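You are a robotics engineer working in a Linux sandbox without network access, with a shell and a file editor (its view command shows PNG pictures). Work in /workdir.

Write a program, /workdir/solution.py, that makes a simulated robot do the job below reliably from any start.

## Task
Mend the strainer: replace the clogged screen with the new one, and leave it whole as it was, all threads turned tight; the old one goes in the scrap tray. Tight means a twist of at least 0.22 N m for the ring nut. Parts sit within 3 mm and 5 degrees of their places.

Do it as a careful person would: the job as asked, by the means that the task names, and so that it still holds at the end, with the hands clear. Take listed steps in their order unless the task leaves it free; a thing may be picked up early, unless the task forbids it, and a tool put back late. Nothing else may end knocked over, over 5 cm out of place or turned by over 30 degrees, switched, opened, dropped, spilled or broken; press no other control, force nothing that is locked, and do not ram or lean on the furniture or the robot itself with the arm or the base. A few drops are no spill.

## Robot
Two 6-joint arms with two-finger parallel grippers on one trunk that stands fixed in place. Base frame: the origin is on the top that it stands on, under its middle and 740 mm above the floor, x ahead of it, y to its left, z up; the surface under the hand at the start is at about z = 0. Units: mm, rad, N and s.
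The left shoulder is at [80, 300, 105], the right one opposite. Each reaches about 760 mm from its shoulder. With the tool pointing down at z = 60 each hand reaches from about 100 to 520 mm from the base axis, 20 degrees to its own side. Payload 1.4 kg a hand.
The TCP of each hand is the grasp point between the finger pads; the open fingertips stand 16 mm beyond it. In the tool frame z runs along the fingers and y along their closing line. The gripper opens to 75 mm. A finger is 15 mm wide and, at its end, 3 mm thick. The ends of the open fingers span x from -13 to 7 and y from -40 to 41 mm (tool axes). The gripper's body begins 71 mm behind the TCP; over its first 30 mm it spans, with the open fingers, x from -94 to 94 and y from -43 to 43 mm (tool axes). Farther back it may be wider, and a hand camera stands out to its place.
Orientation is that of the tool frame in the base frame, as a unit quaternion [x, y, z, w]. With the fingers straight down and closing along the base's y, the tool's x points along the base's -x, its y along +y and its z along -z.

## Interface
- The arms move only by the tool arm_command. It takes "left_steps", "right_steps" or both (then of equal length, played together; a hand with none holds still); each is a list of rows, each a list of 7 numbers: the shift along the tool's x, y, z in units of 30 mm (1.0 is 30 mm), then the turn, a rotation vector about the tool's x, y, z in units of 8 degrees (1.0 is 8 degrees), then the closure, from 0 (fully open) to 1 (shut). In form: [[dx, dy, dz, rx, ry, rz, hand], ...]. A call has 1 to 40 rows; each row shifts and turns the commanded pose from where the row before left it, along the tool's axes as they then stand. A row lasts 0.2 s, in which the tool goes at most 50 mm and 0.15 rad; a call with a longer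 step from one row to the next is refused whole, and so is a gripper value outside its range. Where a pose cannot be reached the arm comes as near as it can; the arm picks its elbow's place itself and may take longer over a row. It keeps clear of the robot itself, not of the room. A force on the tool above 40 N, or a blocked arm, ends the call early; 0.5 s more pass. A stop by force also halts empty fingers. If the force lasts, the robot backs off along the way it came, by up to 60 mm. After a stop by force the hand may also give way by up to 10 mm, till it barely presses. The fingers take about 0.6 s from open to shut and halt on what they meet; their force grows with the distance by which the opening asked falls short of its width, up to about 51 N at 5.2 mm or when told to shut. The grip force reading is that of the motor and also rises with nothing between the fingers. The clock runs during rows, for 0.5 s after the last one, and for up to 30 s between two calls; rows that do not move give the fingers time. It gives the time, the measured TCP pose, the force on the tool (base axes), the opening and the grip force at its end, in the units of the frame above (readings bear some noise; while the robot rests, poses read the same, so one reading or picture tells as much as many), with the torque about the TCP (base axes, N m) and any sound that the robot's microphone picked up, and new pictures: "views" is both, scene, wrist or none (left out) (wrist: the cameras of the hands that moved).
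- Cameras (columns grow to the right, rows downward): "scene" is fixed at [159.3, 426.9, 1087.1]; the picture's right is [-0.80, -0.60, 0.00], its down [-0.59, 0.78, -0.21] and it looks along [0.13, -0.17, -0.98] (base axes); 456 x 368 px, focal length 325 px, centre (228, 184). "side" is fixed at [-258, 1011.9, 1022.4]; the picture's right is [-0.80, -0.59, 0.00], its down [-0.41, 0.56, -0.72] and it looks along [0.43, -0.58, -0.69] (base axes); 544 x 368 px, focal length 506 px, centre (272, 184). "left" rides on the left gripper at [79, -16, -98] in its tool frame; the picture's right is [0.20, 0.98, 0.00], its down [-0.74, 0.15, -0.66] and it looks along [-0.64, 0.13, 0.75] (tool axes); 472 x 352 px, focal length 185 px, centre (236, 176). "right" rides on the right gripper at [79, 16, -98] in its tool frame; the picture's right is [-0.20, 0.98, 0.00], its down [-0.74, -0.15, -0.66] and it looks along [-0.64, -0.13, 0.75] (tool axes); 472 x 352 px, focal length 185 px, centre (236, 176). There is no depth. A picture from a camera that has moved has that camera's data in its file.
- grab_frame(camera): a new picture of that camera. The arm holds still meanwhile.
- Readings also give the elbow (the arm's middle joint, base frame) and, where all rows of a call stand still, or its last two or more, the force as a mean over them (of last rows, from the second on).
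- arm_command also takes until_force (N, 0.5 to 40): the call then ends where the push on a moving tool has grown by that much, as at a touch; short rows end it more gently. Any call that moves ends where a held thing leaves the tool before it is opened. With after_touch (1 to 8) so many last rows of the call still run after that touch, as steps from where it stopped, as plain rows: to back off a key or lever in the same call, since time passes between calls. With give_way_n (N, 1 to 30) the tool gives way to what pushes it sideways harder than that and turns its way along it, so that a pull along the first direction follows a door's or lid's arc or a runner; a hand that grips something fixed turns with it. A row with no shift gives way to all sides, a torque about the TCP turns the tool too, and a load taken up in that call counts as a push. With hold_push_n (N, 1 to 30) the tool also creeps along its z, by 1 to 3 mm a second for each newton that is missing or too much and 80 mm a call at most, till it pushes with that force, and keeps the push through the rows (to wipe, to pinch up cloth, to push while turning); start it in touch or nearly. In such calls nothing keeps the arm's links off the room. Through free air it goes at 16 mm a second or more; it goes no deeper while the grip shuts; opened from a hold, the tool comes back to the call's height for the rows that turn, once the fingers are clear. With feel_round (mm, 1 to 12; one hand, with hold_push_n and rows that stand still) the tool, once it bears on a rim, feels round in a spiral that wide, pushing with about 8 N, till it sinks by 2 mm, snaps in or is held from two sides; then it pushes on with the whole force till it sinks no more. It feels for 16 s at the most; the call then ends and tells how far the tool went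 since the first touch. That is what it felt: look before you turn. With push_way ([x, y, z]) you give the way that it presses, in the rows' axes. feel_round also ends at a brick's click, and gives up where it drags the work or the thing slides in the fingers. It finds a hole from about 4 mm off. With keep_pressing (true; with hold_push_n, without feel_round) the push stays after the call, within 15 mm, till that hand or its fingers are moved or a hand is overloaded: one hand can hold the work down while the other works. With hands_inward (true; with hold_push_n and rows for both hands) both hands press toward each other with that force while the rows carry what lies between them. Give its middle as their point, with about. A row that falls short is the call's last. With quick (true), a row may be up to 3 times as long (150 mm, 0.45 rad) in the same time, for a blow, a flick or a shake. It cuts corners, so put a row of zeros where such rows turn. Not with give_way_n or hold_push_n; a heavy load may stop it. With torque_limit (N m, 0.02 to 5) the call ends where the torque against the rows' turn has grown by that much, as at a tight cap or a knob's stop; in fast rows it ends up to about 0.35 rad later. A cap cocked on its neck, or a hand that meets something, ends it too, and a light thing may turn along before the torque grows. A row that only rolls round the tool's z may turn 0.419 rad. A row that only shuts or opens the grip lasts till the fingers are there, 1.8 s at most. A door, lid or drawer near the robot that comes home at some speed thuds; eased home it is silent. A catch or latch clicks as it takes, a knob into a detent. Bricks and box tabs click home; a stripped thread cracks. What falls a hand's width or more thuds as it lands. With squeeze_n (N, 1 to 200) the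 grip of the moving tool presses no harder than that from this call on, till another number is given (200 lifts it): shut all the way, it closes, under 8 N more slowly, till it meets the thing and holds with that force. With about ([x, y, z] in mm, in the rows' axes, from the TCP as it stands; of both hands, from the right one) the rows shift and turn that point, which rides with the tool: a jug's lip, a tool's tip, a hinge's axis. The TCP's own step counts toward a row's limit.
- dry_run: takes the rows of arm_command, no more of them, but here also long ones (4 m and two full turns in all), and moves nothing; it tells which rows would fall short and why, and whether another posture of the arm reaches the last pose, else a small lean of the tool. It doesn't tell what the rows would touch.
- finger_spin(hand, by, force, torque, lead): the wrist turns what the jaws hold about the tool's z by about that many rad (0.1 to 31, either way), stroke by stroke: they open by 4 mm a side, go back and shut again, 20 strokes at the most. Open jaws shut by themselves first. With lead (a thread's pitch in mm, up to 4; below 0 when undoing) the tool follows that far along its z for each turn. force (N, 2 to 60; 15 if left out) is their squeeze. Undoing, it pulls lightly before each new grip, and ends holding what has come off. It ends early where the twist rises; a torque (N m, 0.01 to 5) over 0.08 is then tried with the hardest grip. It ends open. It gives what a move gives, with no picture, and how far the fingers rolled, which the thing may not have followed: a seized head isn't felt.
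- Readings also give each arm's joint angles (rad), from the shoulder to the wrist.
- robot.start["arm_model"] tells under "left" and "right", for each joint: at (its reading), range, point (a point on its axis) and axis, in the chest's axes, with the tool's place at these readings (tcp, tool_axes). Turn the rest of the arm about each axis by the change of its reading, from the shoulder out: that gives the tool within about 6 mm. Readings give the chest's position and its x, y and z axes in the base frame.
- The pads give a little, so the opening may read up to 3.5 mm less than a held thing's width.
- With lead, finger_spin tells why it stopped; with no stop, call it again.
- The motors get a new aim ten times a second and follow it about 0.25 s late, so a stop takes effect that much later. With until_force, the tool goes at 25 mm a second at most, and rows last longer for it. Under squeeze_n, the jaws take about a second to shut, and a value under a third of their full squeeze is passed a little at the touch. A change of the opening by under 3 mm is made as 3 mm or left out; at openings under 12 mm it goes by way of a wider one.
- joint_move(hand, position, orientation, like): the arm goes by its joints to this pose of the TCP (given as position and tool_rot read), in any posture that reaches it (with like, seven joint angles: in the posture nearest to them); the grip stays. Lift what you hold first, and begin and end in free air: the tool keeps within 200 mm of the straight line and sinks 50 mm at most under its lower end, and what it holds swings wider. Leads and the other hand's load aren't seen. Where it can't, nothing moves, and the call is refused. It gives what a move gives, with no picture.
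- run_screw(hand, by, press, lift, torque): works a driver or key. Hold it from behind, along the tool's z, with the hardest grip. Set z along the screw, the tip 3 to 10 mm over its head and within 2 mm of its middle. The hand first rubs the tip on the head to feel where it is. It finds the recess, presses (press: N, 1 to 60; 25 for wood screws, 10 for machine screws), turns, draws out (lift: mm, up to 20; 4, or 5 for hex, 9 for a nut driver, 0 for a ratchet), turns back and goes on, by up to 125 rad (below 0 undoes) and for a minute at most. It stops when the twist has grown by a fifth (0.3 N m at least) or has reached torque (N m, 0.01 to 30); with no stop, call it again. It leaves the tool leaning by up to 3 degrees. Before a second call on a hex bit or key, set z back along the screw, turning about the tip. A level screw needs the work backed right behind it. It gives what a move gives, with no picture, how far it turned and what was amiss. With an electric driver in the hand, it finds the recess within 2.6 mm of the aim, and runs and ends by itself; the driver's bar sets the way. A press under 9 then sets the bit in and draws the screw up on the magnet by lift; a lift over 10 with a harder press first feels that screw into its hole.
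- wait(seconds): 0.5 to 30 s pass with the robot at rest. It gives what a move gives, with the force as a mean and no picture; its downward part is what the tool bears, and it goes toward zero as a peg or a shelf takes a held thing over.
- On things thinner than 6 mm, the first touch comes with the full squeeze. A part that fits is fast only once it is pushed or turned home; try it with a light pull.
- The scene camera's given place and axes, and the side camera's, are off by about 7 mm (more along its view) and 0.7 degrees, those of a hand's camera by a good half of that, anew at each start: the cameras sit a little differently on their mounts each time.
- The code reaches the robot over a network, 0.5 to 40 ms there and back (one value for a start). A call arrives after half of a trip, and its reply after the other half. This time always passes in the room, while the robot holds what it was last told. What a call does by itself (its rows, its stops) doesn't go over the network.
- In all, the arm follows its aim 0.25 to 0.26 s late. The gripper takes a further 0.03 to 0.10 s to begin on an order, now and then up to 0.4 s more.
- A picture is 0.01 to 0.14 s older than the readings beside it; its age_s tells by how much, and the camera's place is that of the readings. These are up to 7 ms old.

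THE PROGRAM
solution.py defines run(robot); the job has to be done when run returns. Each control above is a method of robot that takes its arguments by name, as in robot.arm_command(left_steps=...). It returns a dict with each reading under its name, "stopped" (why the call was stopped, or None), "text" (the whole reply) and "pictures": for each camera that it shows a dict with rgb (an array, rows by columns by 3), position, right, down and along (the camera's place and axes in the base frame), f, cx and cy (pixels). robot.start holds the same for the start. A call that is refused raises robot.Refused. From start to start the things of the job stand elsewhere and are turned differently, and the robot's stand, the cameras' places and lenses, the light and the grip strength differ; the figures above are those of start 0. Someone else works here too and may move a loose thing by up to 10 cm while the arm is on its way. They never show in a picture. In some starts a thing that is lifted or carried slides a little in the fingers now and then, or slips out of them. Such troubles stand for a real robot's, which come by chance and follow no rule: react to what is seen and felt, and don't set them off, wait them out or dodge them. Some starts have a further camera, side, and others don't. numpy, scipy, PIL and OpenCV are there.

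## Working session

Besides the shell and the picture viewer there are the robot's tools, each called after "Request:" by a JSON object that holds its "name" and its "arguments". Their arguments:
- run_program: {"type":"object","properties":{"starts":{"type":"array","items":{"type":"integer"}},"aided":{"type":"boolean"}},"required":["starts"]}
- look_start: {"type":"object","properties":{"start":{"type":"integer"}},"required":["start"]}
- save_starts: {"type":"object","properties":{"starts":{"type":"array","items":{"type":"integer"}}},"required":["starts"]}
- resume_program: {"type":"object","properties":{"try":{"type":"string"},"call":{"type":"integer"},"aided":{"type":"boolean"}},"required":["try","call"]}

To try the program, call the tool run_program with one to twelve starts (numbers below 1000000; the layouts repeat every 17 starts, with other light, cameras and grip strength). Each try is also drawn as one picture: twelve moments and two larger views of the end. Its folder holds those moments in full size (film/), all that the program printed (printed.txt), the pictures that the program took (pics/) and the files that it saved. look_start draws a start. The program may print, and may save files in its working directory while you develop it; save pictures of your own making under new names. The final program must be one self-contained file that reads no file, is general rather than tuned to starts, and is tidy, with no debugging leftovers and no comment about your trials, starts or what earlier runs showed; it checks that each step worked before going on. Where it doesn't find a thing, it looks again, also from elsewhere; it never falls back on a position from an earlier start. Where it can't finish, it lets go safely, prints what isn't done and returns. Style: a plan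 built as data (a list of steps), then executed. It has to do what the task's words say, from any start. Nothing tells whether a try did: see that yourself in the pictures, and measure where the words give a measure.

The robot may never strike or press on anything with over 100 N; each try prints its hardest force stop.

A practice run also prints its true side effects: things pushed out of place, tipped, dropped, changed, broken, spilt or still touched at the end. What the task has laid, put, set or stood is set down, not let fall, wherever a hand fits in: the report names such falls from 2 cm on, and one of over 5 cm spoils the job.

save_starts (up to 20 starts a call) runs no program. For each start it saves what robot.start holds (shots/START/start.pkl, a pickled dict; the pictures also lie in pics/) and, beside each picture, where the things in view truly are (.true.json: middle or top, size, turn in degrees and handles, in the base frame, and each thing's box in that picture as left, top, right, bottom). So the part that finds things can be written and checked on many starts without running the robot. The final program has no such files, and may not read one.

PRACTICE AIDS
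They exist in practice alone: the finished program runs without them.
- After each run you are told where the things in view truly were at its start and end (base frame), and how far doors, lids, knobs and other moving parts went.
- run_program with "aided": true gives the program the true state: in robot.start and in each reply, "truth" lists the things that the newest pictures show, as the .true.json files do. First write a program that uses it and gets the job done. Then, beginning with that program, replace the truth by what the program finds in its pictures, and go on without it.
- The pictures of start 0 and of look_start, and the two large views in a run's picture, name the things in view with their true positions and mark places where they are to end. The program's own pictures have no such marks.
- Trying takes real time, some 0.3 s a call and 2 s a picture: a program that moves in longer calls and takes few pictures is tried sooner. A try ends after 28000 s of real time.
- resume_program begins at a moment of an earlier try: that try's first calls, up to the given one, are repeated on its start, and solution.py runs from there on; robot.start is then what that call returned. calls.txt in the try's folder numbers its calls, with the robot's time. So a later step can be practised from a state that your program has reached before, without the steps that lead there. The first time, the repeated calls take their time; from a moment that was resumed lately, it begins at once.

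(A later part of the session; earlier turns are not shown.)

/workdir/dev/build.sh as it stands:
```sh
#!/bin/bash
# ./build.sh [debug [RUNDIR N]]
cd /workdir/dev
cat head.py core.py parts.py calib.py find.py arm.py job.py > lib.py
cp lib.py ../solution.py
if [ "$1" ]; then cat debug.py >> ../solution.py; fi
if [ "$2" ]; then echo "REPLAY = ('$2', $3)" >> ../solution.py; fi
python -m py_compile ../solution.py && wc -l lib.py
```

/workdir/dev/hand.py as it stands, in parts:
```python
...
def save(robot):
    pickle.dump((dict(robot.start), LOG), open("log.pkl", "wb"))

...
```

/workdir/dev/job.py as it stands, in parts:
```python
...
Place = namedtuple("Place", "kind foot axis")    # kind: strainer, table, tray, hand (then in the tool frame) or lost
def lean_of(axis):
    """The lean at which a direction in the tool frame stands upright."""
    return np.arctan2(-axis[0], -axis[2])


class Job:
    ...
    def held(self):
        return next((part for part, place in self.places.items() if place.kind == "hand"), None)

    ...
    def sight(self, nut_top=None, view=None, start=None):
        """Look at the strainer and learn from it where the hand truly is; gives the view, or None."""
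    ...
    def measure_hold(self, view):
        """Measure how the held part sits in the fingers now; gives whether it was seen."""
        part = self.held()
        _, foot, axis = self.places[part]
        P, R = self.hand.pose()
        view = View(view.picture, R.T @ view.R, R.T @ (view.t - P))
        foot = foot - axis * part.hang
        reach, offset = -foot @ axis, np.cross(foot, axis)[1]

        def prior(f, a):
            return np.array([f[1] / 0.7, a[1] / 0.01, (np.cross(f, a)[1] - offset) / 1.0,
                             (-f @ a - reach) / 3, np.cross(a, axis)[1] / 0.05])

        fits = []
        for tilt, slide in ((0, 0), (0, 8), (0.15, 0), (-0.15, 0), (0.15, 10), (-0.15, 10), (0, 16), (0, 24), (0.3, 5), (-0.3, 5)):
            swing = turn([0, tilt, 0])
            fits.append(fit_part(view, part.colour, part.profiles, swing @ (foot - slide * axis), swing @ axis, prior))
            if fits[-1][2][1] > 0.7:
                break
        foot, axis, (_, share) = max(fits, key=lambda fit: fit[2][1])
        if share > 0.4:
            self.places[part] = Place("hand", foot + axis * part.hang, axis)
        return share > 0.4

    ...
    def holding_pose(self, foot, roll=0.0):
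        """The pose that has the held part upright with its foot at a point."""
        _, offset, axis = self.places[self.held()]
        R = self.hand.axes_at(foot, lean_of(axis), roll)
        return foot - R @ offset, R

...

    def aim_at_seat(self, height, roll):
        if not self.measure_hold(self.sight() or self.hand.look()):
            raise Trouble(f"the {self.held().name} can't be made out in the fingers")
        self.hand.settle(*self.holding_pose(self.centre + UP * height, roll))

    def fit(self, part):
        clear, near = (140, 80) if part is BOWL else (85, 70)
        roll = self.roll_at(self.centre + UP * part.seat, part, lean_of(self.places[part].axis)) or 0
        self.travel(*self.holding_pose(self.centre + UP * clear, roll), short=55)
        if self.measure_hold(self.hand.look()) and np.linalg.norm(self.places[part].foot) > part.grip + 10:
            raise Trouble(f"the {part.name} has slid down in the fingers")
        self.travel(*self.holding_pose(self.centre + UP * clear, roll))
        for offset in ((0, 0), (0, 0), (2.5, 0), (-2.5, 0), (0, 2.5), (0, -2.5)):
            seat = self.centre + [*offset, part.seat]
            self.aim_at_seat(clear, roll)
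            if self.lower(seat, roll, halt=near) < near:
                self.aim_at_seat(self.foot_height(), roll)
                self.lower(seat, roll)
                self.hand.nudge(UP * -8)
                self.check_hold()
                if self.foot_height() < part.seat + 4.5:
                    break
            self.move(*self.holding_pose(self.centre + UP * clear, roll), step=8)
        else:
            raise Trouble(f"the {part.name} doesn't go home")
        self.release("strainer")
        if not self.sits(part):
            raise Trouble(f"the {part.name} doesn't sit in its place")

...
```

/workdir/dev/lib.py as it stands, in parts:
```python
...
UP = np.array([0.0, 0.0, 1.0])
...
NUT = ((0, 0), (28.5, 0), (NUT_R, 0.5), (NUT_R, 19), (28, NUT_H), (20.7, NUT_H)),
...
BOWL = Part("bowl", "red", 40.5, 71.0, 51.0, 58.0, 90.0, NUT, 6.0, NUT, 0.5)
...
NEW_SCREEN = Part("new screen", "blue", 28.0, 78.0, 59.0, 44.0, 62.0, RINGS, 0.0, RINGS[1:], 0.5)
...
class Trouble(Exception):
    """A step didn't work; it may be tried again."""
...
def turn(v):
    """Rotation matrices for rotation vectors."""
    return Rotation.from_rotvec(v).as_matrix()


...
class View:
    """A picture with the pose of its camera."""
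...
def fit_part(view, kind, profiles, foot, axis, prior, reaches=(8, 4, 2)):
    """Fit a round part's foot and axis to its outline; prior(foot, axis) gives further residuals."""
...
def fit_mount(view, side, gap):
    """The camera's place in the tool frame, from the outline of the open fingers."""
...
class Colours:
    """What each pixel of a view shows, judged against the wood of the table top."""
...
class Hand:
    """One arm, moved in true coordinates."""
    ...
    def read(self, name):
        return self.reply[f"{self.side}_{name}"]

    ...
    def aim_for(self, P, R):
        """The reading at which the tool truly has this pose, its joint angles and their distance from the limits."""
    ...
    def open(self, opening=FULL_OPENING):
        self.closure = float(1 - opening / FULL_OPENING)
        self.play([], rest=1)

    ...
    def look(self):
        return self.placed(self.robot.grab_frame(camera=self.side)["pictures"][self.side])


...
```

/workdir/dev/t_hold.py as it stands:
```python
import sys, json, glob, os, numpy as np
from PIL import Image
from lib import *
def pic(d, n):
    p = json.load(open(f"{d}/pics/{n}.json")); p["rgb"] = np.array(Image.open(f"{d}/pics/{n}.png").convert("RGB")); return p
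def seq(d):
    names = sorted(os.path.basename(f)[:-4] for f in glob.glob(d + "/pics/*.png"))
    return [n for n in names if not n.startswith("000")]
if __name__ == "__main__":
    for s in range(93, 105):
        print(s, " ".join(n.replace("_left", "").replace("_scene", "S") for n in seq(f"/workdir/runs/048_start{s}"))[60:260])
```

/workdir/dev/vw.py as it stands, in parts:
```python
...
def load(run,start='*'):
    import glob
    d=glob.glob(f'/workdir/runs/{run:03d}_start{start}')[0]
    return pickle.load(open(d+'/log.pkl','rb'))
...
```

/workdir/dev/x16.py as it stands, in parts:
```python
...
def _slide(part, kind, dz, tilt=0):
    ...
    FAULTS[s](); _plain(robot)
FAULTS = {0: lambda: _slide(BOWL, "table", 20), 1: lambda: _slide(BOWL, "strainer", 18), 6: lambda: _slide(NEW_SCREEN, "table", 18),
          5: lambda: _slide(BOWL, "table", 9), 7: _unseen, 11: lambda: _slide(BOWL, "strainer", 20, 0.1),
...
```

```bash
cd /workdir/dev; python - <<'E'
from PIL import Image, ImageDraw
fs=[(96,'190'),(96,'193'),(97,'195'),(97,'198'),(94,'191'),(94,'194'),(100,'195'),(100,'198')]
W,H=350,350
out=Image.new('RGB',(W*4,H*2))
for k,(s,f) in enumerate(fs):
    im=Image.open(f'/workdir/runs/048_start{s}/pics/{f}_left.png').convert('RGB').crop((140,30,340,230)).resize((W,H),Image.LANCZOS); ImageDraw.Draw(im).text((4,4),f'{s} {f}',fill='yellow'); out.paste(im,(k%4*W,k//4*H))
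out.save('/tmp/a.png')
E
cat > t_hold2.py <<'E'
from t_hold import *
import pickle
np.set_printoptions(precision=1, suppress=True)
start = pickle.load(open("/workdir/shots/0/start.pkl", "rb"))
H = Hand(type("R", (), {"start": start})(), "left")
mR, mt = H.calibration.mount_R, H.calibration.mount_t
for s, names in ((96, "190 193 213"), (97, "096 098 195 198 221 234"), (94, "191 194 213"), (100, "096 098 195 198"), (104, "188 190 209")):
    d = f"/workdir/runs/048_start{s}"
    first = [n for n in seq(d) if n.endswith("left")][0]
    t, share = fit_mount(View(pic(d, first), mR, mt), "left", 74.9)
    for n in names.split():
        view = View(pic(d, n + "_left"), mR, t)
        axis = turn([0, 0.35, 0]) @ [0, 0, -1.0]; foot0 = -axis * 57
        out = []
        for slide in (0, 8, 16, 24):
            reach, offset = 57, 0
            def prior(f, a):
                return np.array([f[1] / 0.7, a[1] / 0.01, (np.cross(f, a)[1] - offset) / 1.0, (-f @ a - reach) / 3, np.cross(a, axis)[1] / 0.05])
            f, a, (c, sh) = fit_part(view, "red", NUT, foot0 - slide * axis, axis, prior)
            out.append(f"{np.linalg.norm(f) - 6:.1f} lean{np.degrees(lean_of(a)):.0f} y{f[1]:.1f} {sh:.2f}")
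        print(s, n, " | ".join(out))
E
python t_hold2.py
```

```text
96 190 48.7 lean19 y-0.1 0.84 | 48.7 lean19 y-0.1 0.85 | 48.7 lean19 y-0.1 0.85 | 48.7 lean19 y-0.1 0.84
96 193 48.5 lean19 y-0.1 0.97 | 48.5 lean19 y-0.1 0.97 | 48.5 lean19 y-0.1 0.95 | 48.5 lean19 y-0.1 0.97
96 213 48.1 lean20 y-0.2 0.97 | 48.1 lean20 y-0.2 0.97 | 48.1 lean20 y-0.2 0.97 | 48.1 lean20 y-0.2 0.97
97 096 50.8 lean19 y0.3 0.98 | 50.8 lean19 y0.3 0.98 | 50.8 lean19 y0.2 0.98 | 50.8 lean19 y0.2 0.98
97 098 50.7 lean19 y0.2 0.93 | 50.7 lean19 y0.2 0.93 | 50.7 lean19 y0.2 0.93 | 50.7 lean19 y0.2 0.93
97 195 55.7 lean22 y0.1 0.21 | 56.1 lean22 y0.1 0.18 | 60.0 lean25 y0.2 0.20 | 67.7 lean24 y-0.3 0.30
97 198 55.1 lean21 y0.1 0.26 | 63.0 lean23 y0.0 0.75 | 63.0 lean23 y0.0 0.75 | 63.0 lean23 y0.0 0.75
97 221 55.5 lean23 y-0.0 0.18 | 57.0 lean24 y-0.1 0.20 | 56.9 lean24 y-0.1 0.21 | 71.9 lean24 y-0.2 0.95
97 234 52.9 lean23 y-0.1 0.05 | 55.6 lean24 y-0.5 0.10 | 56.1 lean24 y-0.6 0.10 | 65.1 lean30 y-0.2 0.18
94 191 50.7 lean20 y0.4 0.98 | 50.7 lean20 y0.4 0.98 | 50.7 lean20 y0.4 0.98 | 50.7 lean20 y0.4 0.98
94 194 50.6 lean20 y0.4 0.98 | 50.6 lean20 y0.4 0.98 | 50.6 lean20 y0.4 0.98 | 50.6 lean20 y0.4 0.98
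94 213 50.0 lean21 y0.2 0.98 | 50.0 lean21 y0.2 0.98 | 50.0 lean21 y0.2 0.97 | 50.0 lean21 y0.2 0.97
100 096 53.9 lean18 y-0.3 0.25 | 60.5 lean23 y0.4 0.28 | 68.4 lean18 y-0.2 0.78 | 68.4 lean18 y-0.2 0.78
100 098 55.2 lean18 y-0.3 0.27 | 61.0 lean22 y0.3 0.35 | 69.0 lean18 y-0.1 0.90 | 69.0 lean18 y-0.1 0.90
100 195 54.2 lean20 y-0.3 0.25 | 55.2 lean20 y-0.4 0.27 | 65.2 lean22 y-0.0 0.43 | 67.8 lean20 y-0.1 0.55
100 198 53.3 lean20 y-0.3 0.25 | 62.5 lean21 y-0.5 0.60 | 62.5 lean21 y-0.5 0.60 | 62.3 lean21 y-0.4 0.60
104 188 49.4 lean17 y0.2 0.98 | 49.4 lean17 y0.2 0.98 | 49.5 lean17 y0.2 0.98 | 49.5 lean17 y0.2 0.98
104 190 49.2 lean18 y0.0 0.98 | 49.2 lean18 y-0.0 0.98 | 49.4 lean18 y0.0 0.95 | 49.2 lean18 y0.0 0.98
104 209 48.4 lean20 y-0.3 0.97 | 48.4 lean20 y-0.3 0.97 | 48.7 lean20 y-0.2 0.95 | 48.7 lean20 y-0.2 0.95
```

View /tmp/a.png

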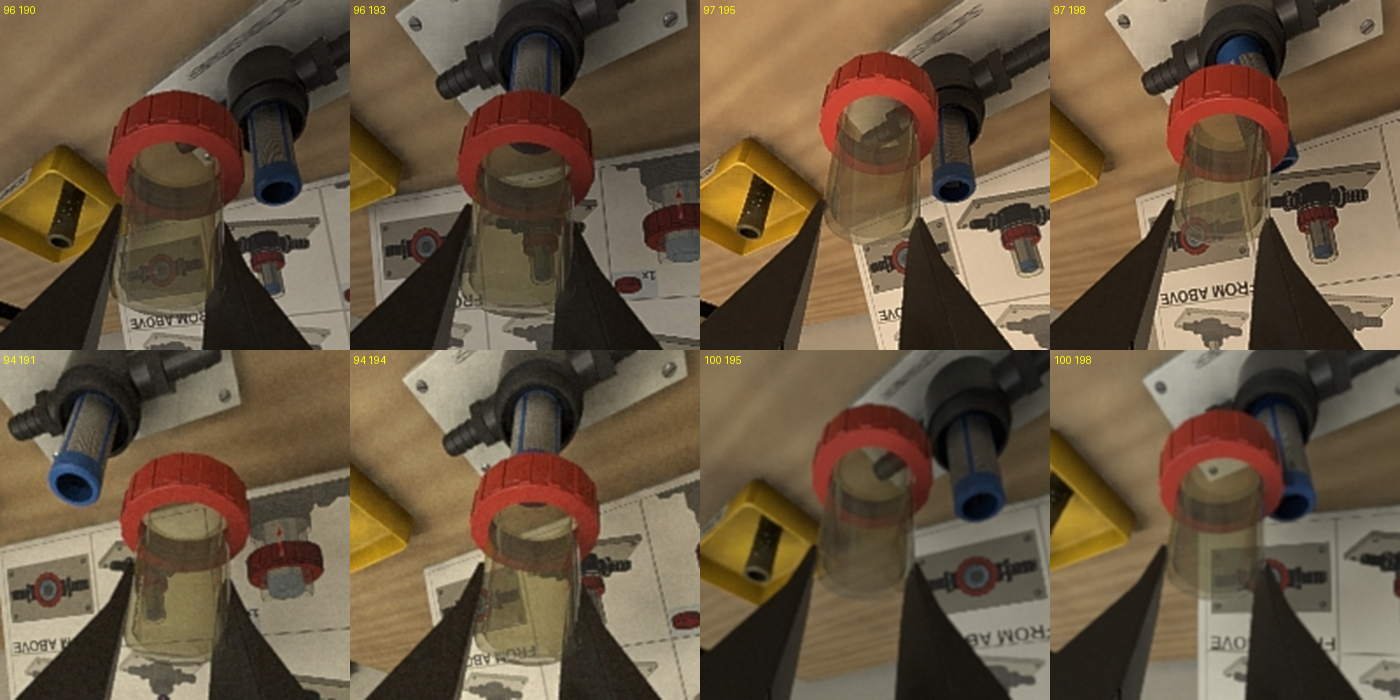

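```bash
cd /workdir/dev
cat > t_hold3.py <<'E'
from t_hold import *
import pickle, time
from multiprocessing import Pool
np.set_printoptions(precision=1, suppress=True)
start = pickle.load(open("/workdir/shots/0/start.pkl", "rb"))
H = Hand(type("R", (), {"start": start})(), "left")
mR, mt = H.calibration.mount_R, H.calibration.mount_t
def measure(view, part, foot, axis):
    best = None
    for tilt, slide in product((0, 0.15, -0.15, 0.3, -0.3), (0, 8, 16, 24, 32, -8, -16)):
        f0, a0 = np.array([foot - (part.hang + slide) * axis, axis]) @ turn([0, tilt, 0]).T
        prior = lambda f, a: np.array([f[1] / 0.7, a[1] / 0.01, (np.cross(f, a) - np.cross(f0, a0))[1], (f @ a - f0 @ a0) / 3, np.cross(a, a0)[1] / 0.05])
        f, a, (c, sh) = fit_part(view, part.colour, part.profiles, f0, a0, prior)
        if best is None or sh > best[0]: best = (sh, f, a, tilt, slide)
        if sh > 0.7: break
    return best
def one(d):
    names = [n for n in seq(d) if n.endswith("left")]
    t, share = fit_mount(View(pic(d, names[0]), mR, mt), "left", 74.9)
    out = []
    for n in names[7:]:
        view = View(pic(d, n), mR, t)
        red = Colours(view).red[40:170, 180:300].sum()
        if red < 900: continue
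        axis = turn([0, 0.35, 0]) @ [0, 0, -1.0]
        sh, f, a, tilt, slide = measure(view, BOWL, -axis * 51, axis)
        out.append(f"{n[:3]}:{np.linalg.norm(f) - 6:.0f}/{np.degrees(lean_of(a)):.0f}/{sh:.2f}" if sh > 0.4 else f"{n[:3]}:-")
    return d.split("/")[-1] + " " + " ".join(out)
if __name__ == "__main__":
    ds = sorted(glob.glob("/workdir/runs/048_*")) + ["/workdir/runs/043_start85", "/workdir/runs/043_start86", "/workdir/runs/043_start87"]
    with Pool(4) as p:
        for r in p.imap(one, ds): print(r, flush=True)
E
nproc; time OMP_NUM_THREADS=1 python t_hold3.py
```

```text
2
048_start100 096:70/18/0.92 098:71/17/0.97 110:- 185:- 187:88/21/1.00 190:46/20/1.00 195:74/18/0.97 198:66/20/0.74 213:- 219:- 225:- 231:- 237:- 243:- 249:- 255:- 261:- 267:-
048_start101 095:50/19/1.00 097:50/19/1.00 109:92/19/0.95 179:- 181:90/20/0.97 184:46/19/0.97 190:50/19/1.00 192:50/20/1.00 210:50/20/0.98 225:94/17/0.98 226:94/17/0.98 228:95/17/0.98 230:47/10/0.88 280:95/18/0.80
048_start102 093:49/18/1.00 095:49/18/1.00 106:92/17/0.95 179:- 181:85/20/0.95 183:46/19/0.97 187:50/19/1.00 190:50/19/1.00 211:50/20/0.98 225:93/17/0.98 226:93/17/0.98 228:93/17/0.98 230:44/8/0.98 282:-
048_start103 097:51/19/0.98 099:51/19/1.00 112:95/18/1.00 187:- 189:89/20/1.00 192:44/19/0.98 196:49/19/0.98 199:48/19/0.98 220:48/20/0.98 234:95/17/0.93 235:95/17/0.93 237:95/18/0.88 239:47/9/0.95 290:92/18/0.61
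048_start104 092:49/18/0.98 094:48/18/0.97 106:87/17/0.95 180:- 182:85/20/0.98 184:46/19/0.97 188:49/17/0.98 190:49/18/0.98 209:48/20/0.97 223:91/16/0.85 224:91/16/0.84 227:91/16/0.90 229:46/11/0.80 283:92/15/0.87
048_start93 094:51/19/1.00 096:51/18/1.00 109:96/19/0.98 188:- 190:90/21/0.98 193:45/19/0.98 197:50/19/0.98 200:51/19/0.98 218:50/20/0.98 234:94/17/0.97 235:94/17/0.98 237:94/16/0.97 239:47/10/0.95 290:-
048_start94 098:50/19/0.97 100:50/20/1.00 112:94/22/0.80 182:- 184:84/22/0.74 187:46/20/1.00 191:51/20/0.98 194:51/20/0.98 213:50/21/0.98 228:94/17/0.93 229:94/17/0.95 231:95/16/0.95 233:48/9/0.95 283:83/22/0.46
048_start95 094:51/19/0.95 096:50/19/1.00 109:95/21/0.70 183:- 185:91/19/1.00 189:45/18/0.98 195:50/19/0.97 197:50/19/0.97 216:50/20/0.98 231:95/17/0.74 232:95/18/0.66 234:- 236:51/9/0.97 287:93/16/0.85
048_start96 094:51/18/0.98 096:51/18/0.97 108:94/17/0.95 181:- 183:86/22/0.82 186:44/20/0.82 190:49/19/0.84 193:48/19/0.97 213:48/20/0.97 227:95/17/0.92 228:95/17/0.89 230:95/17/0.93 232:45/9/0.93 281:94/16/0.79
048_start97 096:51/19/0.98 098:51/19/0.93 112:95/21/0.66 186:- 188:90/20/0.95 191:45/19/0.95 195:76/20/0.97 198:64/23/0.89 221:73/24/0.93 234:78/23/0.98 251:78/23/1.00 265:91/20/0.43 266:92/20/0.43 269:93/22/0.98 275:51/20/0.97 277:51/20/0.97 290:96/19/0.98
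048_start98 095:50/20/0.92 097:50/20/0.84 107:94/19/0.72 177:- 179:82/20/0.93 184:43/20/0.72 189:50/20/0.77 191:49/21/0.80 210:49/21/0.78 226:94/18/0.81 227:94/18/0.81 229:94/18/0.80 231:50/10/0.71 283:-
048_start99 095:51/20/0.98 097:51/20/0.95 109:95/21/0.70 181:- 183:85/21/0.80 188:44/19/0.97 193:51/19/0.98 195:51/19/0.98 213:50/20/1.00 228:95/17/0.98 229:95/17/0.98 231:95/17/1.00 233:47/9/0.93 284:90/17/0.50
043_start85 096:51/20/1.00 107:90/19/0.97 176:- 178:83/20/0.95 183:46/19/0.97 188:68/22/0.59 207:74/21/0.97 227:73/20/0.98 247:73/20/1.00 265:73/20/1.00 283:73/20/1.00 303:74/20/0.98 313:- 316:- 318:84/20/0.97 322:44/19/0.95 326:50/19/1.00 345:50/19/1.00 363:50/20/1.00 382:50/19/1.00 400:50/20/1.00 418:50/20/1.00 438:50/20/0.97 448:88/19/0.97 453:- 455:84/20/0.97 457:44/20/0.87 461:46/19/0.98 481:46/20/0.98 494:88/17/0.70 496:92/17/0.97 498:45/11/0.80 561:91/18/0.60
043_start86 101:- 104:- 113:51/19/0.97 125:95/19/0.98 195:- 197:88/21/0.98 200:45/19/0.93 206:48/18/0.98 226:48/19/1.00 240:94/16/0.98 242:94/17/0.73 244:47/9/0.92 296:-
043_start87 095:48/19/0.97 107:87/18/0.95 183:- 185:86/20/0.97 189:47/19/0.90 201:- 211:- 216:- 224:- 233:- 242:-
real	0m16.018s
user	0m30.768s
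sys	0m0.508s
```

```bash
cd /workdir/dev; python - <<'E'
s=open('job.py').read()
a=s.index("        foot = foot - axis * part.hang\n        reach, offset")
b=s.index("        foot, axis, (_, share) = max(fits, key=lambda fit: fit[2][1])\n        if share > 0.4:\n            self.places[part] = Place(\"hand\"")
new='''        fits = []
        for tilt, slide in product((0, 0.2, -0.2), (0, 8, 16, 24, 32, -8, -16)):
            f0, a0 = np.array([foot - (part.hang + slide) * axis, axis]) @ turn([0, tilt, 0]).T
            prior = lambda f, a: np.array([f[1] / 0.7, a[1] / 0.01, (np.cross(f, a) - np.cross(f0, a0))[1],
                                           (f @ a - f0 @ a0) / 3, np.cross(a, a0)[1] / 0.05])
            fits.append(fit_part(view, part.colour, part.profiles, f0, a0, prior))
            if fits[-1][2][1] > 0.7:
                break
'''
s=s[:a]+new+s[b:]
old='''    def aim_at_seat(self, height, roll):
        if not self.measure_hold(self.sight() or self.hand.look()):
            raise Trouble(f"the {self.held().name} can't be made out in the fingers")
        self.hand.settle'''
new='''    def require_hold(self, view):
        if not self.measure_hold(view):
            raise Trouble(f"the {self.held().name} can't be made out in the fingers")

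    def aim_at_seat(self, height, roll):
        self.require_hold(self.sight() or self.hand.look())
        self.hand.settle'''
assert old in s; s=s.replace(old,new)
old='''        if self.measure_hold(self.hand.look()) and np.linalg.norm(self.places[part].foot) > part.grip + 10:
            raise Trouble(f"the {part.name} has slid down in the fingers")
'''
new='''        self.require_hold(self.hand.look())
        if self.hand.aim_for(*self.holding_pose(self.centre + UP * clear, roll))[3] < 0.03:
            raise Trouble(f"the {part.name} has slid too far in the fingers to be lifted over the strainer")
'''
assert old in s; s=s.replace(old,new)
open('job.py','w').write(s)
E
./build.sh; grep -h -A12 "> measure_hold" ../runs/047_*/log.txt ../runs/042_*/log.txt | grep -B1 "< measure_hold" | grep -v "^--" | paste - - | grep -i "screen" | sed -E 's/.*\(([0-9]+),([0-9.]+)\).*measure_hold (True|False) \{([a-z ]+):.*/\4 \2/' | sort | uniq -c | awk '{printf "%s:%s x%s  ", $2,$4,$1}'; echo; grep -c "measure_hold False" ../runs/047_*/log.txt ../runs/042_*/log.txt | grep -v ":0"
cat > t_hold4.py <<'E'
from t_hold import *
import pickle
from multiprocessing import Pool
start = pickle.load(open("/workdir/shots/0/start.pkl", "rb"))
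class Rb: pass
Rb.start = start
def one(d):
    job = Job(Rb()); H = job.hand
    mR, mt = H.calibration.mount_R, H.calibration.mount_t
    names = seq(d); lefts = [n for n in names if n.endswith("left")]
    t, share = fit_mount(View(pic(d, lefts[0]), mR, mt), "left", 74.9)
    H.pose = lambda: (np.zeros(3), np.eye(3))
    k = max(i for i, n in enumerate(names) if n.endswith("scene") and 130 < int(n[:3]) < 160 )
    out = []
    for n in names[k + 4:k + 7]:
        axis = turn([0, 0.35, 0]) @ [0, 0, -1.0]
        job.places = {NEW_SCREEN: Place("hand", -axis * 59, axis)}
        calls = []
        import lib; f = lib.fit_part
        lib.fit_part = lambda *a, **k: calls.append(f(*a, **k)) or calls[-1]
        ok = job.measure_hold(View(pic(d, n), mR, t)); lib.fit_part = f
        _, ft, a = job.places[NEW_SCREEN]
        out.append(f"{n[:3]}:{ok} {np.linalg.norm(ft):.0f}/{np.degrees(lean_of(a)):.0f} first {np.linalg.norm(calls[0][0]):.0f} {calls[0][2][1]:.2f} best {max(c[2][1] for c in calls):.2f} n{len(calls)}")
    return d.split("/")[-1] + " " + " | ".join(out)
if __name__ == "__main__":
    with Pool(2) as p:
        for r in p.imap(one, sorted(glob.glob("/workdir/runs/048_*"))): print(r, flush=True)
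E
OMP_NUM_THREADS=1 python t_hold4.py
```

```text
1513 lib.py
new:0.42 x1  new:0.50 x1  new:0.59 x1  new:0.68 x1  new:0.70 x1  new:0.71 x1  new:0.72 x6  new:0.73 x2  new:0.74 x2  new:0.75 x3  new:0.76 x2  new:0.77 x5  new:0.78 x1  new:0.79 x1  new:0.80 x6  new:0.81 x2  new:0.82 x2  new:0.83 x3  new:0.84 x3  new:0.85 x1  new:0.86 x5  new:0.87 x4  new:0.88 x7  new:0.89 x1  
048_start100 155:True 60/3 first 59 0.39 best 0.82 n15 | 157:True 60/4 first 60 0.35 best 0.81 n15 | 166:True 60/4 first 59 0.37 best 0.77 n15
048_start101 150:True 57/21 first 57 0.88 best 0.88 n1 | 152:True 57/21 first 57 0.81 best 0.81 n1 | 161:True 57/21 first 57 0.81 best 0.81 n1
048_start102 150:True 57/20 first 57 0.86 best 0.86 n1 | 152:True 57/21 first 57 0.81 best 0.81 n1 | 162:True 57/21 first 57 0.85 best 0.85 n1
048_start103 160:True 58/20 first 58 0.84 best 0.84 n1 | 162:True 58/21 first 58 0.88 best 0.88 n1 | 168:True 58/21 first 58 0.90 best 0.90 n1
048_start104 151:True 59/21 first 59 0.76 best 0.76 n1 | 153:True 59/21 first 59 0.69 best 0.75 n15 | 162:True 59/22 first 59 0.75 best 0.75 n1
048_start93 155:True 58/21 first 58 0.86 best 0.86 n1 | 157:True 58/21 first 58 0.78 best 0.78 n1 | 168:True 58/21 first 58 0.86 best 0.86 n1
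048_start94 155:True 59/9 first 59 0.75 best 0.75 n1 | 157:True 59/9 first 59 0.81 best 0.81 n1 | 164:True 59/9 first 59 0.85 best 0.85 n1
048_start95 155:True 59/20 first 59 0.76 best 0.76 n1 | 157:True 58/21 first 58 0.70 best 0.70 n1 | 165:True 58/21 first 58 0.79 best 0.79 n1
048_start96 154:True 59/8 first 59 0.81 best 0.81 n1 | 156:True 59/9 first 59 0.77 best 0.77 n1 | 163:True 60/9 first 60 0.81 best 0.81 n1
048_start97 158:True 58/20 first 58 0.77 best 0.77 n1 | 160:True 59/20 first 59 0.73 best 0.73 n1 | 167:True 59/20 first 59 0.76 best 0.76 n1
048_start98 151:True 59/9 first 59 0.82 best 0.82 n1 | 153:True 59/10 first 59 0.81 best 0.81 n1 | 159:True 58/10 first 58 0.77 best 0.77 n1
048_start99 153:True 58/20 first 58 0.87 best 0.87 n1 | 155:True 58/21 first 58 0.86 best 0.86 n1 | 161:True 58/21 first 58 0.82 best 0.82 n1
```

```bash
cd /workdir/dev; python - <<'E'
s=open('x16.py').read()
s=s[:s.index("FAULTS = {")]
s+='''def _both(): _slide(BOWL, "table", 24); _slide(BOWL, "strainer", 20)
def _all(): _slide(BOWL, "table", 25); _slide(NEW_SCREEN, "table", 22)
FAULTS = {k: (lambda: _slide(BOWL, "table", 25)) for k in range(17)}
FAULTS.update({15: _both, 3: _both, 8: _all, 13: _all, 9: lambda: _slide(BOWL, "table", 22, 0.12), 16: lambda: _slide(BOWL, "table", 14, -0.12)})
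'''
open('x17.py','w').write(s)
E
./build.sh debug; cat x17.py >> ../solution.py
```

```text
1513 lib.py
```

Request:
{"name": "run_program", "arguments": {"starts": [0,2,3,4,5,8,9,11,12,13,15,16], "aided": true}}

```text
start 0: the program ran to its end; ended at 431 s after 276 calls; force stops 0; side effects: none; picture: runs/049_start0/film.png
truly, at the start (base frame, mm): screen middle [351.0, 609.0, 39.0], turned 78.0 degrees; strainer bowl middle [300.0, 350.0, 93.0], turned -90.0 degrees; ring nut middle [300.0, 350.0, 62.0], turned -90.0 degrees; clogged screen middle [300.0, 350.0, 83.0], turned -90.0 degrees; scrap tray top [300.0, 80.0, 4.0], turned -90.0 degrees; leaflet middle [524.0, 349.0, 133.0], turned -89.0 degrees; scrap tray middle [300.0, 80.0, 20.0], turned -90.0 degrees
truly, at the end (base frame, mm): screen middle [301.0, 350.0, 83.0], turned 48.0 degrees; strainer bowl middle [300.0, 350.0, 93.0], turned -134.0 degrees; ring nut middle [300.0, 350.0, 62.0], turned -126.0 degrees; clogged screen middle [304.0, 80.0, 43.0], turned -143.0 degrees; scrap tray top [300.0, 80.0, 4.0], turned -90.0 degrees
put the bowl and its nut back: the bowl slipped out of the fingers
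The strainer is mended.

start 2: the program ran to its end; ended at 426 s after 266 calls; force stops 0; side effects: none; picture: runs/049_start2/film.png
truly, at the start (base frame, mm): screen middle [285.0, 219.0, 39.0], turned -17.0 degrees; strainer bowl middle [250.0, 50.0, 93.0], turned -90.0 degrees; ring nut middle [250.0, 50.0, 62.0], turned -90.0 degrees; clogged screen middle [250.0, 50.0, 83.0], turned -90.0 degrees; scrap tray top [250.0, -220.0, 4.0], turned -90.0 degrees; scrap tray middle [250.0, -220.0, 20.0], turned -90.0 degrees; leaflet middle [554.0, 55.0, 133.0], turned -94.0 degrees
truly, at the end (base frame, mm): screen middle [250.0, 50.0, 83.0], turned -48.0 degrees; strainer bowl middle [250.0, 50.0, 93.0], turned -123.0 degrees; ring nut middle [250.0, 50.0, 62.0], turned -75.0 degrees; clogged screen middle [232.0, -175.0, 43.0], turned -107.0 degrees; scrap tray top [250.0, -220.0, 4.0], turned -90.0 degrees; scrap tray middle [250.0, -220.0, 20.0], turned -90.0 degrees
The strainer is mended.

start 3: the program ran to its end; ended at 414 s after 251 calls; force stops 0; side effects: none; picture: runs/049_start3/film.png
truly, at the start (base frame, mm): screen middle [365.0, 133.0, 39.0], turned 100.0 degrees; strainer bowl middle [300.0, 100.0, 93.0], turned -90.0 degrees; ring nut middle [300.0, 100.0, 62.0], turned -90.0 degrees; clogged screen middle [300.0, 100.0, 83.0], turned -90.0 degrees; scrap tray top [300.0, -170.0, 4.0], turned -90.0 degrees; scrap tray middle [300.0, -170.0, 20.0], turned -90.0 degrees; leaflet middle [551.0, 41.0, 133.0], turned -88.0 degrees
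truly, at the end (base frame, mm): screen middle [300.0, 99.0, 83.0], turned 66.0 degrees; strainer bowl middle [301.0, 100.0, 93.0], turned -89.0 degrees; ring nut middle [300.0, 100.0, 62.0], turned -82.0 degrees; clogged screen middle [288.0, -127.0, 43.0], turned -113.0 degrees; scrap tray top [300.0, -170.0, 4.0], turned -90.0 degrees
The strainer is mended.

start 4: the program ran to its end; ended at 429 s after 252 calls; force stops 0; side effects: none; picture: runs/049_start4/film.png
truly, at the start (base frame, mm): screen middle [246.0, 191.0, 39.0], turned -163.0 degrees; strainer bowl middle [250.0, 50.0, 93.0], turned -90.0 degrees; ring nut middle [250.0, 50.0, 62.0], turned -90.0 degrees; clogged screen middle [250.0, 50.0, 83.0], turned -90.0 degrees; scrap tray top [250.0, -220.0, 4.0], turned -90.0 degrees; scrap tray middle [250.0, -220.0, 20.0], turned -90.0 degrees; leaflet middle [479.0, -21.0, 133.0], turned -99.0 degrees
truly, at the end (base frame, mm): screen middle [250.0, 50.0, 83.0], turned -162.0 degrees; strainer bowl middle [250.0, 50.0, 93.0], turned -91.0 degrees; ring nut middle [250.0, 50.0, 62.0], turned -78.0 degrees; clogged screen middle [233.0, -178.0, 43.0], turned -107.0 degrees; scrap tray top [250.0, -220.0, 4.0], turned -90.0 degrees; scrap tray middle [250.0, -220.0, 20.0], turned -90.0 degrees
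The strainer is mended.

start 5: the program ran to its end; ended at 416 s after 251 calls; force stops 0; side effects: none; picture: runs/049_start5/film.png
truly, at the start (base frame, mm): screen middle [228.0, 156.0, 39.0], turned 127.0 degrees; strainer bowl middle [350.0, 50.0, 93.0], turned -90.0 degrees; ring nut middle [350.0, 50.0, 62.0], turned -90.0 degrees; clogged screen middle [350.0, 50.0, 83.0], turned -90.0 degrees; scrap tray top [350.0, -220.0, 4.0], turned -90.0 degrees; scrap tray middle [350.0, -220.0, 20.0], turned -90.0 degrees; leaflet middle [578.0, 77.0, 133.0], turned -82.0 degrees
truly, at the end (base frame, mm): screen middle [350.0, 50.0, 83.0], turned 126.0 degrees; strainer bowl middle [350.0, 50.0, 93.0], turned -89.0 degrees; ring nut middle [350.0, 50.0, 62.0], turned -84.0 degrees; clogged screen middle [337.0, -174.0, 43.0], turned -109.0 degrees; scrap tray top [350.0, -220.0, 4.0], turned -90.0 degrees
The strainer is mended.

start 8: the program ran to its end; ended at 419 s after 254 calls; force stops 0; side effects: none; picture: runs/049_start8/film.png
truly, at the start (base frame, mm): screen middle [375.0, 291.0, 39.0], turned -64.0 degrees; strainer bowl middle [354.0, 71.0, 93.0], turned -135.0 degrees; ring nut middle [354.0, 71.0, 62.0], turned -135.0 degrees; clogged screen middle [354.0, 71.0, 83.0], turned -135.0 degrees; scrap tray top [163.0, -120.0, 4.0], turned -135.0 degrees; scrap tray middle [163.0, -120.0, 20.0], turned -135.0 degrees; leaflet middle [507.0, -135.0, 133.0], turned -148.0 degrees
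truly, at the end (base frame, mm): screen middle [353.0, 71.0, 83.0], turned -102.0 degrees; strainer bowl middle [354.0, 71.0, 93.0], turned -136.0 degrees; ring nut middle [354.0, 71.0, 62.0], turned -127.0 degrees; clogged screen middle [165.0, -97.0, 43.0], turned -173.0 degrees; scrap tray top [163.0, -120.0, 4.0], turned -135.0 degrees; scrap tray middle [163.0, -120.0, 20.0], turned -135.0 degrees
The strainer is mended.

start 9: the program ran to its end; ended at 413 s after 247 calls; force stops 0; side effects: none; picture: runs/049_start9/film.png
truly, at the start (base frame, mm): screen middle [101.0, 146.0, 39.0], turned -59.0 degrees; strainer bowl middle [300.0, 100.0, 93.0], turned -90.0 degrees; ring nut middle [300.0, 100.0, 62.0], turned -90.0 degrees; clogged screen middle [300.0, 100.0, 83.0], turned -90.0 degrees; scrap tray top [300.0, -170.0, 4.0], turned -90.0 degrees; scrap tray middle [300.0, -170.0, 20.0], turned -90.0 degrees; leaflet middle [526.0, 62.0, 133.0], turned -91.0 degrees
truly, at the end (base frame, mm): screen middle [300.0, 100.0, 83.0], turned -71.0 degrees; strainer bowl middle [299.0, 100.0, 93.0], turned -87.0 degrees; ring nut middle [300.0, 100.0, 62.0], turned -78.0 degrees; clogged screen middle [283.0, -130.0, 43.0], turned -112.0 degrees; scrap tray top [300.0, -170.0, 4.0], turned -90.0 degrees
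The strainer is mended.

start 11: the program ran to its end; ended at 416 s after 254 calls; force stops 0; side effects: none; picture: runs/049_start11/film.png
truly, at the start (base frame, mm): screen middle [178.0, 168.0, 39.0], turned 115.0 degrees; strainer bowl middle [350.0, 50.0, 93.0], turned -90.0 degrees; ring nut middle [350.0, 50.0, 62.0], turned -90.0 degrees; clogged screen middle [350.0, 50.0, 83.0], turned -90.0 degrees; scrap tray top [350.0, -220.0, 4.0], turned -90.0 degrees; scrap tray middle [350.0, -220.0, 20.0], turned -90.0 degrees; leaflet middle [568.0, -38.0, 133.0], turned -102.0 degrees
truly, at the end (base frame, mm): screen middle [351.0, 50.0, 83.0], turned 123.0 degrees; strainer bowl middle [350.0, 50.0, 93.0], turned -90.0 degrees; ring nut middle [350.0, 50.0, 62.0], turned -78.0 degrees; clogged screen middle [335.0, -181.0, 43.0], turned -109.0 degrees; scrap tray top [350.0, -220.0, 4.0], turned -90.0 degrees; scrap tray middle [350.0, -220.0, 20.0], turned -90.0 degrees
The strainer is mended.

start 12: the program ran to its end; ended at 413 s after 254 calls; force stops 0; side effects: none; picture: runs/049_start12/film.png
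truly, at the start (base frame, mm): screen middle [235.0, 153.0, 39.0], turned -179.0 degrees; strainer bowl middle [350.0, 50.0, 93.0], turned -90.0 degrees; ring nut middle [350.0, 50.0, 62.0], turned -90.0 degrees; clogged screen middle [350.0, 50.0, 83.0], turned -90.0 degrees; scrap tray top [350.0, -220.0, 4.0], turned -90.0 degrees; scrap tray middle [350.0, -220.0, 20.0], turned -90.0 degrees; leaflet middle [567.0, 59.0, 133.0], turned -90.0 degrees
truly, at the end (base frame, mm): screen middle [349.0, 51.0, 83.0], turned 179.0 degrees; strainer bowl middle [350.0, 50.0, 93.0], turned -90.0 degrees; ring nut middle [350.0, 50.0, 62.0], turned -85.0 degrees; clogged screen middle [337.0, -176.0, 43.0], turned -106.0 degrees; scrap tray top [350.0, -220.0, 4.0], turned -90.0 degrees
The strainer is mended.

start 13: the program ran to its end; ended at 415 s after 256 calls; force stops 0; side effects: none; picture: runs/049_start13/film.png
truly, at the start (base frame, mm): screen middle [216.0, 383.0, 39.0], turned -86.0 degrees; strainer bowl middle [200.0, 200.0, 93.0], turned -90.0 degrees; ring nut middle [200.0, 200.0, 62.0], turned -90.0 degrees; clogged screen middle [200.0, 200.0, 83.0], turned -90.0 degrees; scrap tray top [200.0, -70.0, 4.0], turned -90.0 degrees; leaflet middle [450.0, 302.0, 133.0], turned -95.0 degrees; scrap tray middle [200.0, -70.0, 20.0], turned -90.0 degrees
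truly, at the end (base frame, mm): screen middle [200.0, 199.0, 83.0], turned -151.0 degrees; strainer bowl middle [200.0, 200.0, 93.0], turned -87.0 degrees; ring nut middle [200.0, 200.0, 62.0], turned -79.0 degrees; clogged screen middle [195.0, -62.0, 43.0], turned -120.0 degrees; scrap tray top [200.0, -70.0, 4.0], turned -90.0 degrees
The strainer is mended.

start 15: the program ran to its end; ended at 389 s after 233 calls; force stops 0; side effects: none; picture: runs/049_start15/film.png
truly, at the start (base frame, mm): screen middle [151.0, 190.0, 39.0], turned 90.0 degrees; strainer bowl middle [300.0, 100.0, 93.0], turned -90.0 degrees; ring nut middle [300.0, 100.0, 62.0], turned -90.0 degrees; clogged screen middle [300.0, 100.0, 83.0], turned -90.0 degrees; scrap tray top [300.0, -170.0, 4.0], turned -90.0 degrees; scrap tray middle [300.0, -170.0, 20.0], turned -90.0 degrees; leaflet middle [542.0, 148.0, 133.0], turned -106.0 degrees
truly, at the end (base frame, mm): screen middle [299.0, 100.0, 83.0], turned 77.0 degrees; strainer bowl middle [414.0, 178.0, 35.0], turned -87.0 degrees; ring nut middle [402.0, 175.0, 10.0], turned -68.0 degrees; clogged screen middle [280.0, -127.0, 43.0], turned -113.0 degrees; scrap tray top [300.0, -170.0, 4.0], turned -90.0 degrees
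set the bowl and its nut aside: the bowl slipped out of the fingers
put the bowl and its nut back: the bowl slipped out of the fingers
set the bowl and its nut aside: the bowl isn't found where it can be taken
set the bowl and its nut aside: the bowl isn't found where it can be taken
set the bowl and its nut aside: the bowl isn't found where it can be taken
set the bowl and its nut aside: the bowl isn't found where it can be taken
set the bowl and its nut aside: the bowl isn't found where it can be taken
Not done: set the bowl and its nut aside; put the bowl and its nut back; see that the new screen is under the bowl; turn the ring nut tight

start 16: the program ran to its end; ended at 411 s after 257 calls; force stops 0; side effects: none; picture: runs/049_start16/film.png
truly, at the start (base frame, mm): screen middle [343.0, 569.0, 39.0], turned -174.0 degrees; strainer bowl middle [300.0, 350.0, 93.0], turned -90.0 degrees; ring nut middle [300.0, 350.0, 62.0], turned -90.0 degrees; clogged screen middle [300.0, 350.0, 83.0], turned -90.0 degrees; scrap tray top [300.0, 80.0, 4.0], turned -90.0 degrees; leaflet middle [507.0, 456.0, 133.0], turned -81.0 degrees; scrap tray middle [300.0, 80.0, 20.0], turned -90.0 degrees
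truly, at the end (base frame, mm): screen middle [301.0, 350.0, 83.0], turned 154.0 degrees; strainer bowl middle [300.0, 351.0, 93.0], turned -139.0 degrees; ring nut middle [300.0, 350.0, 62.0], turned -81.0 degrees; clogged screen middle [301.0, 85.0, 43.0], turned -145.0 degrees; scrap tray top [300.0, 80.0, 4.0], turned -90.0 degrees
The strainer is mended.
```

```bash
cd /workdir; for s in 15 0; do echo == $s; grep -n "FAULT\|Trouble" runs/049_start$s/log.txt | head -8; done; n=$(grep -n "FAULT" runs/049_start15/log.txt | head -1 | cut -d: -f1); sed -n "$n,+32p" runs/049_start15/log.txt | cut -c1-220; echo ...;  n=$(grep -n "FAULT" runs/049_start15/log.txt | tail -1 | cut -d: -f1); sed -n "$n,+42p" runs/049_start15/log.txt | cut -c1-220
```

```text
== 15
129:  ** FAULT slide
148:    ! Trouble the bowl slipped out of the fingers
149:   ! Trouble the bowl slipped out of the fingers
150:  ! Trouble the bowl slipped out of the fingers
151: ! Trouble the bowl slipped out of the fingers
487:  ** FAULT slide
492:  ! Trouble the bowl slipped out of the fingers
493: ! Trouble the bowl slipped out of the fingers
== 0
379:  ** FAULT slide
391:   ! Trouble the bowl slipped out of the fingers
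392:  ! Trouble the bowl slipped out of the fingers
393: ! Trouble the bowl slipped out of the fingers
  ** FAULT slide
  69 t143 n4 P [285.  114.4 127.6] lag [1.7 0.1 3.1] F [0.0, -0.1, -0.7] Tz 0.0 gap 74.9 
  70 t146 n1 P [283.9 115.1 128.5] lag [0.6 0.8 4. ] F [0.0, 0.4, -0.8] Tz -0.01 gap 39.6 
  71 t147 n2 P [284.  115.1 133.3] lag [0.8 0.8 2.8] F [-0.5, 1.5, -1.9] Tz 0.02 gap 39.6 
  72 t148 n2 P [284.2 114.9 136.2] lag [0.8 0.7 3.2] F [-0.5, 1.5, -1.8] Tz 0.02 gap 39.6 
  73 t150 n8 P [283.9 115.3 202.1] lag [0.5 1.2 3.2] F [-1.3, 1.1, -1.5] Tz 0.0 gap 39.6 
  74 look left scre[151, 190, 39] y90 t0 stra[301, 99, 167] y-90 t2 ring[302, 98, 136] y-52 t2 clog[301, 99, 83] y-90 t0 scra[300, -170, 20] y-90 t0
  > measure_hold view
     part [18.9  0.1 56.6] [-18.8  -0.  -54.1] (16,0.26)
     part [23.7  0.2 70.8] [-18.   -0.1 -54.4] (61,1.00)
  < measure_hold True {bowl:hand[21.8  0.2 65.1][-18.   -0.1 -54.4]}
 < take_out None {bowl:hand[21.8  0.2 65.1][-18.   -0.1 -54.4]}
 > park bowl
  > free_place bowl (0.32)
  < free_place [364.7 285.1   0. ] 
  > set_down [364.7 285.1   0. ]
   > travel [364.9 284.9 108.6] R
    75 t153 n14 P [328.1 184.6 205.4] lag [ -37.6 -102.8   96.9] F [2.7, -1.2, 1.8] Tz 0.07 gap 12.0 stopped in row 6 (left hand): the held thing left the tool; the commanded pose is now the measured one
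    76 t154 n3 P [328.2 184.6 205.3] lag [ 0.1  0.  -0.1] F [1.2, -0.3, 0.6] Tz 0.0 gap 0.0 
    ! Trouble the bowl slipped out of the fingers
   ! Trouble the bowl slipped out of the fingers
  ! Trouble the bowl slipped out of the fingers
 ! Trouble the bowl slipped out of the fingers
> empty_hand
> get_free
 > withdraw
  77 t155 n1 P [328.1 184.6 205.3] lag [ 0.   0.  -0.1] F [-0.1, -1.5, -0.2] Tz 0.0 gap 74.9 
> bring bowl table
 > search bowl
  > come_over_strainer
   > travel [284.7 115.1 165. ] R
    78 t157 n7 P [284.9 116.7 165.3] lag [0.2 1.6 0.3] F [0.5, 0.8, 0.9] Tz -0.02 gap 74.9 
  > seated_height bowl
...
  ** FAULT slide
  187 t275 n5 P [384.8 200.5  71.7] lag [-0.8  1.6 -2.8] F [-0.1, 0.6, -0.3] Tz 0.0 gap 74.9 
  188 t279 n1 P [385.4 200.1  73.2] lag [-0.2  1.2 -1.3] F [-1.7, 0.2, -0.4] Tz 0.02 gap 0.0 
  189 t280 n2 P [385.  200.2  78.1] lag [-0.5  1.3 -2.4] F [-0.4, 0.4, -0.2] Tz 0.01 gap 0.0 
  190 t282 n4 P [384.7 199.5 106.4] lag [ 0.2  0.9 -1.7] F [-0.1, 0.9, -0.7] Tz -0.02 gap 0.0 
  ! Trouble the bowl slipped out of the fingers
 ! Trouble the bowl slipped out of the fingers
> empty_hand
> get_free
 > withdraw
  191 t283 n1 P [383.9 199.8 107.5] lag [-0.6  1.2 -0.6] F [-1.4, 0.1, -1.1] Tz 0.0 gap 74.4 
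  192 t284 n5 P [384.1 200.9 166.3] lag [0.8 2.7 0.9] F [-4.8, 0.4, -4.1] Tz 0.04 gap 74.4 
> bring bowl table
 > search bowl
  > come_over_strainer
   > travel [284.7 115.1 165. ] R
    193 t286 n9 P [287.6 114.2 165.2] lag [ 2.8 -0.9  0.2] F [1.8, -2.4, 1.2] Tz 0.05 gap 74.4 
  > seated_height bowl
   > sight
    194 look left scre[299, 100, 83] y77 t0 stra[414, 178, 35] y-87 t126 ring[402, 175, 10] y-68 t180 clog[280, -127, 43] y-113 t0 scra[300, -170, 20] y-90 t0
      cam [0.1 0.  0.4 0.4 0.2 0. ] {plate:(58,1.00)}
   < sight view 
     part [284.7 115.1  58. ] [ 0.   0.  57.3] (0,0.00)
     part [284.7 115.1  58. ] [ 0.   0.  57.3] (0,0.00)
     part [284.7 115.1  58. ] [ 0.   0.  57.3] (0,0.00)
     part [284.7 115.1  58. ] [ 0.   0.  57.3] (0,0.00)
     part [284.7 115.1  58. ] [ 0.   0.  57.3] (0,0.00)
  > step_aside left 1.75
   > travel [ 24.3 496.9 200. ] R
    195 t292 n25 P [ 23.  496.5 202.8] lag [-1.3 -0.4  2.9] F [1.2, 0.4, -0.7] Tz -0.05 gap 74.4 
  196 look scene scre[299, 100, 83] y77 t0 stra[414, 178, 35] y-87 t126 ring[402, 175, 10] y-68 t180 clog[280, -127, 43] y-113 t0
  > step_aside left -1.00
   > travel [168.  131.8 200. ] R
    197 t299 n31 P [168.5 132.1 201.1] lag [0.5 0.3 1.1] F [0.5, 0.4, 0.7] Tz 0.02 gap 74.4 
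  198 look scene scre[299, 100, 83] y77 t0 stra[414, 178, 35] y-87 t126 ring[402, 175, 10] y-68 t180 clog[280, -127, 43] y-113 t0 scra[300, -170, 20] y-90 t0
  > step_aside left 0.50
   > travel [235.4 396.  200. ] R
    199 t303 n19 P [236.4 397.2 201.2] lag [1.  1.2 1.2] F [-0.2, -0.4, -0.5] Tz -0.03 gap 74.4 
  200 look scene scre[299, 100, 83] y77 t0 stra[414, 178, 35] y-87 t126 ring[402, 175, 10] y-68 t180 clog[280, -127, 43] y-113 t0
  ! Trouble the bowl isn't found where it can be taken
 ! Trouble the bowl isn't found where it can be taken
> empty_hand
> get_free
```

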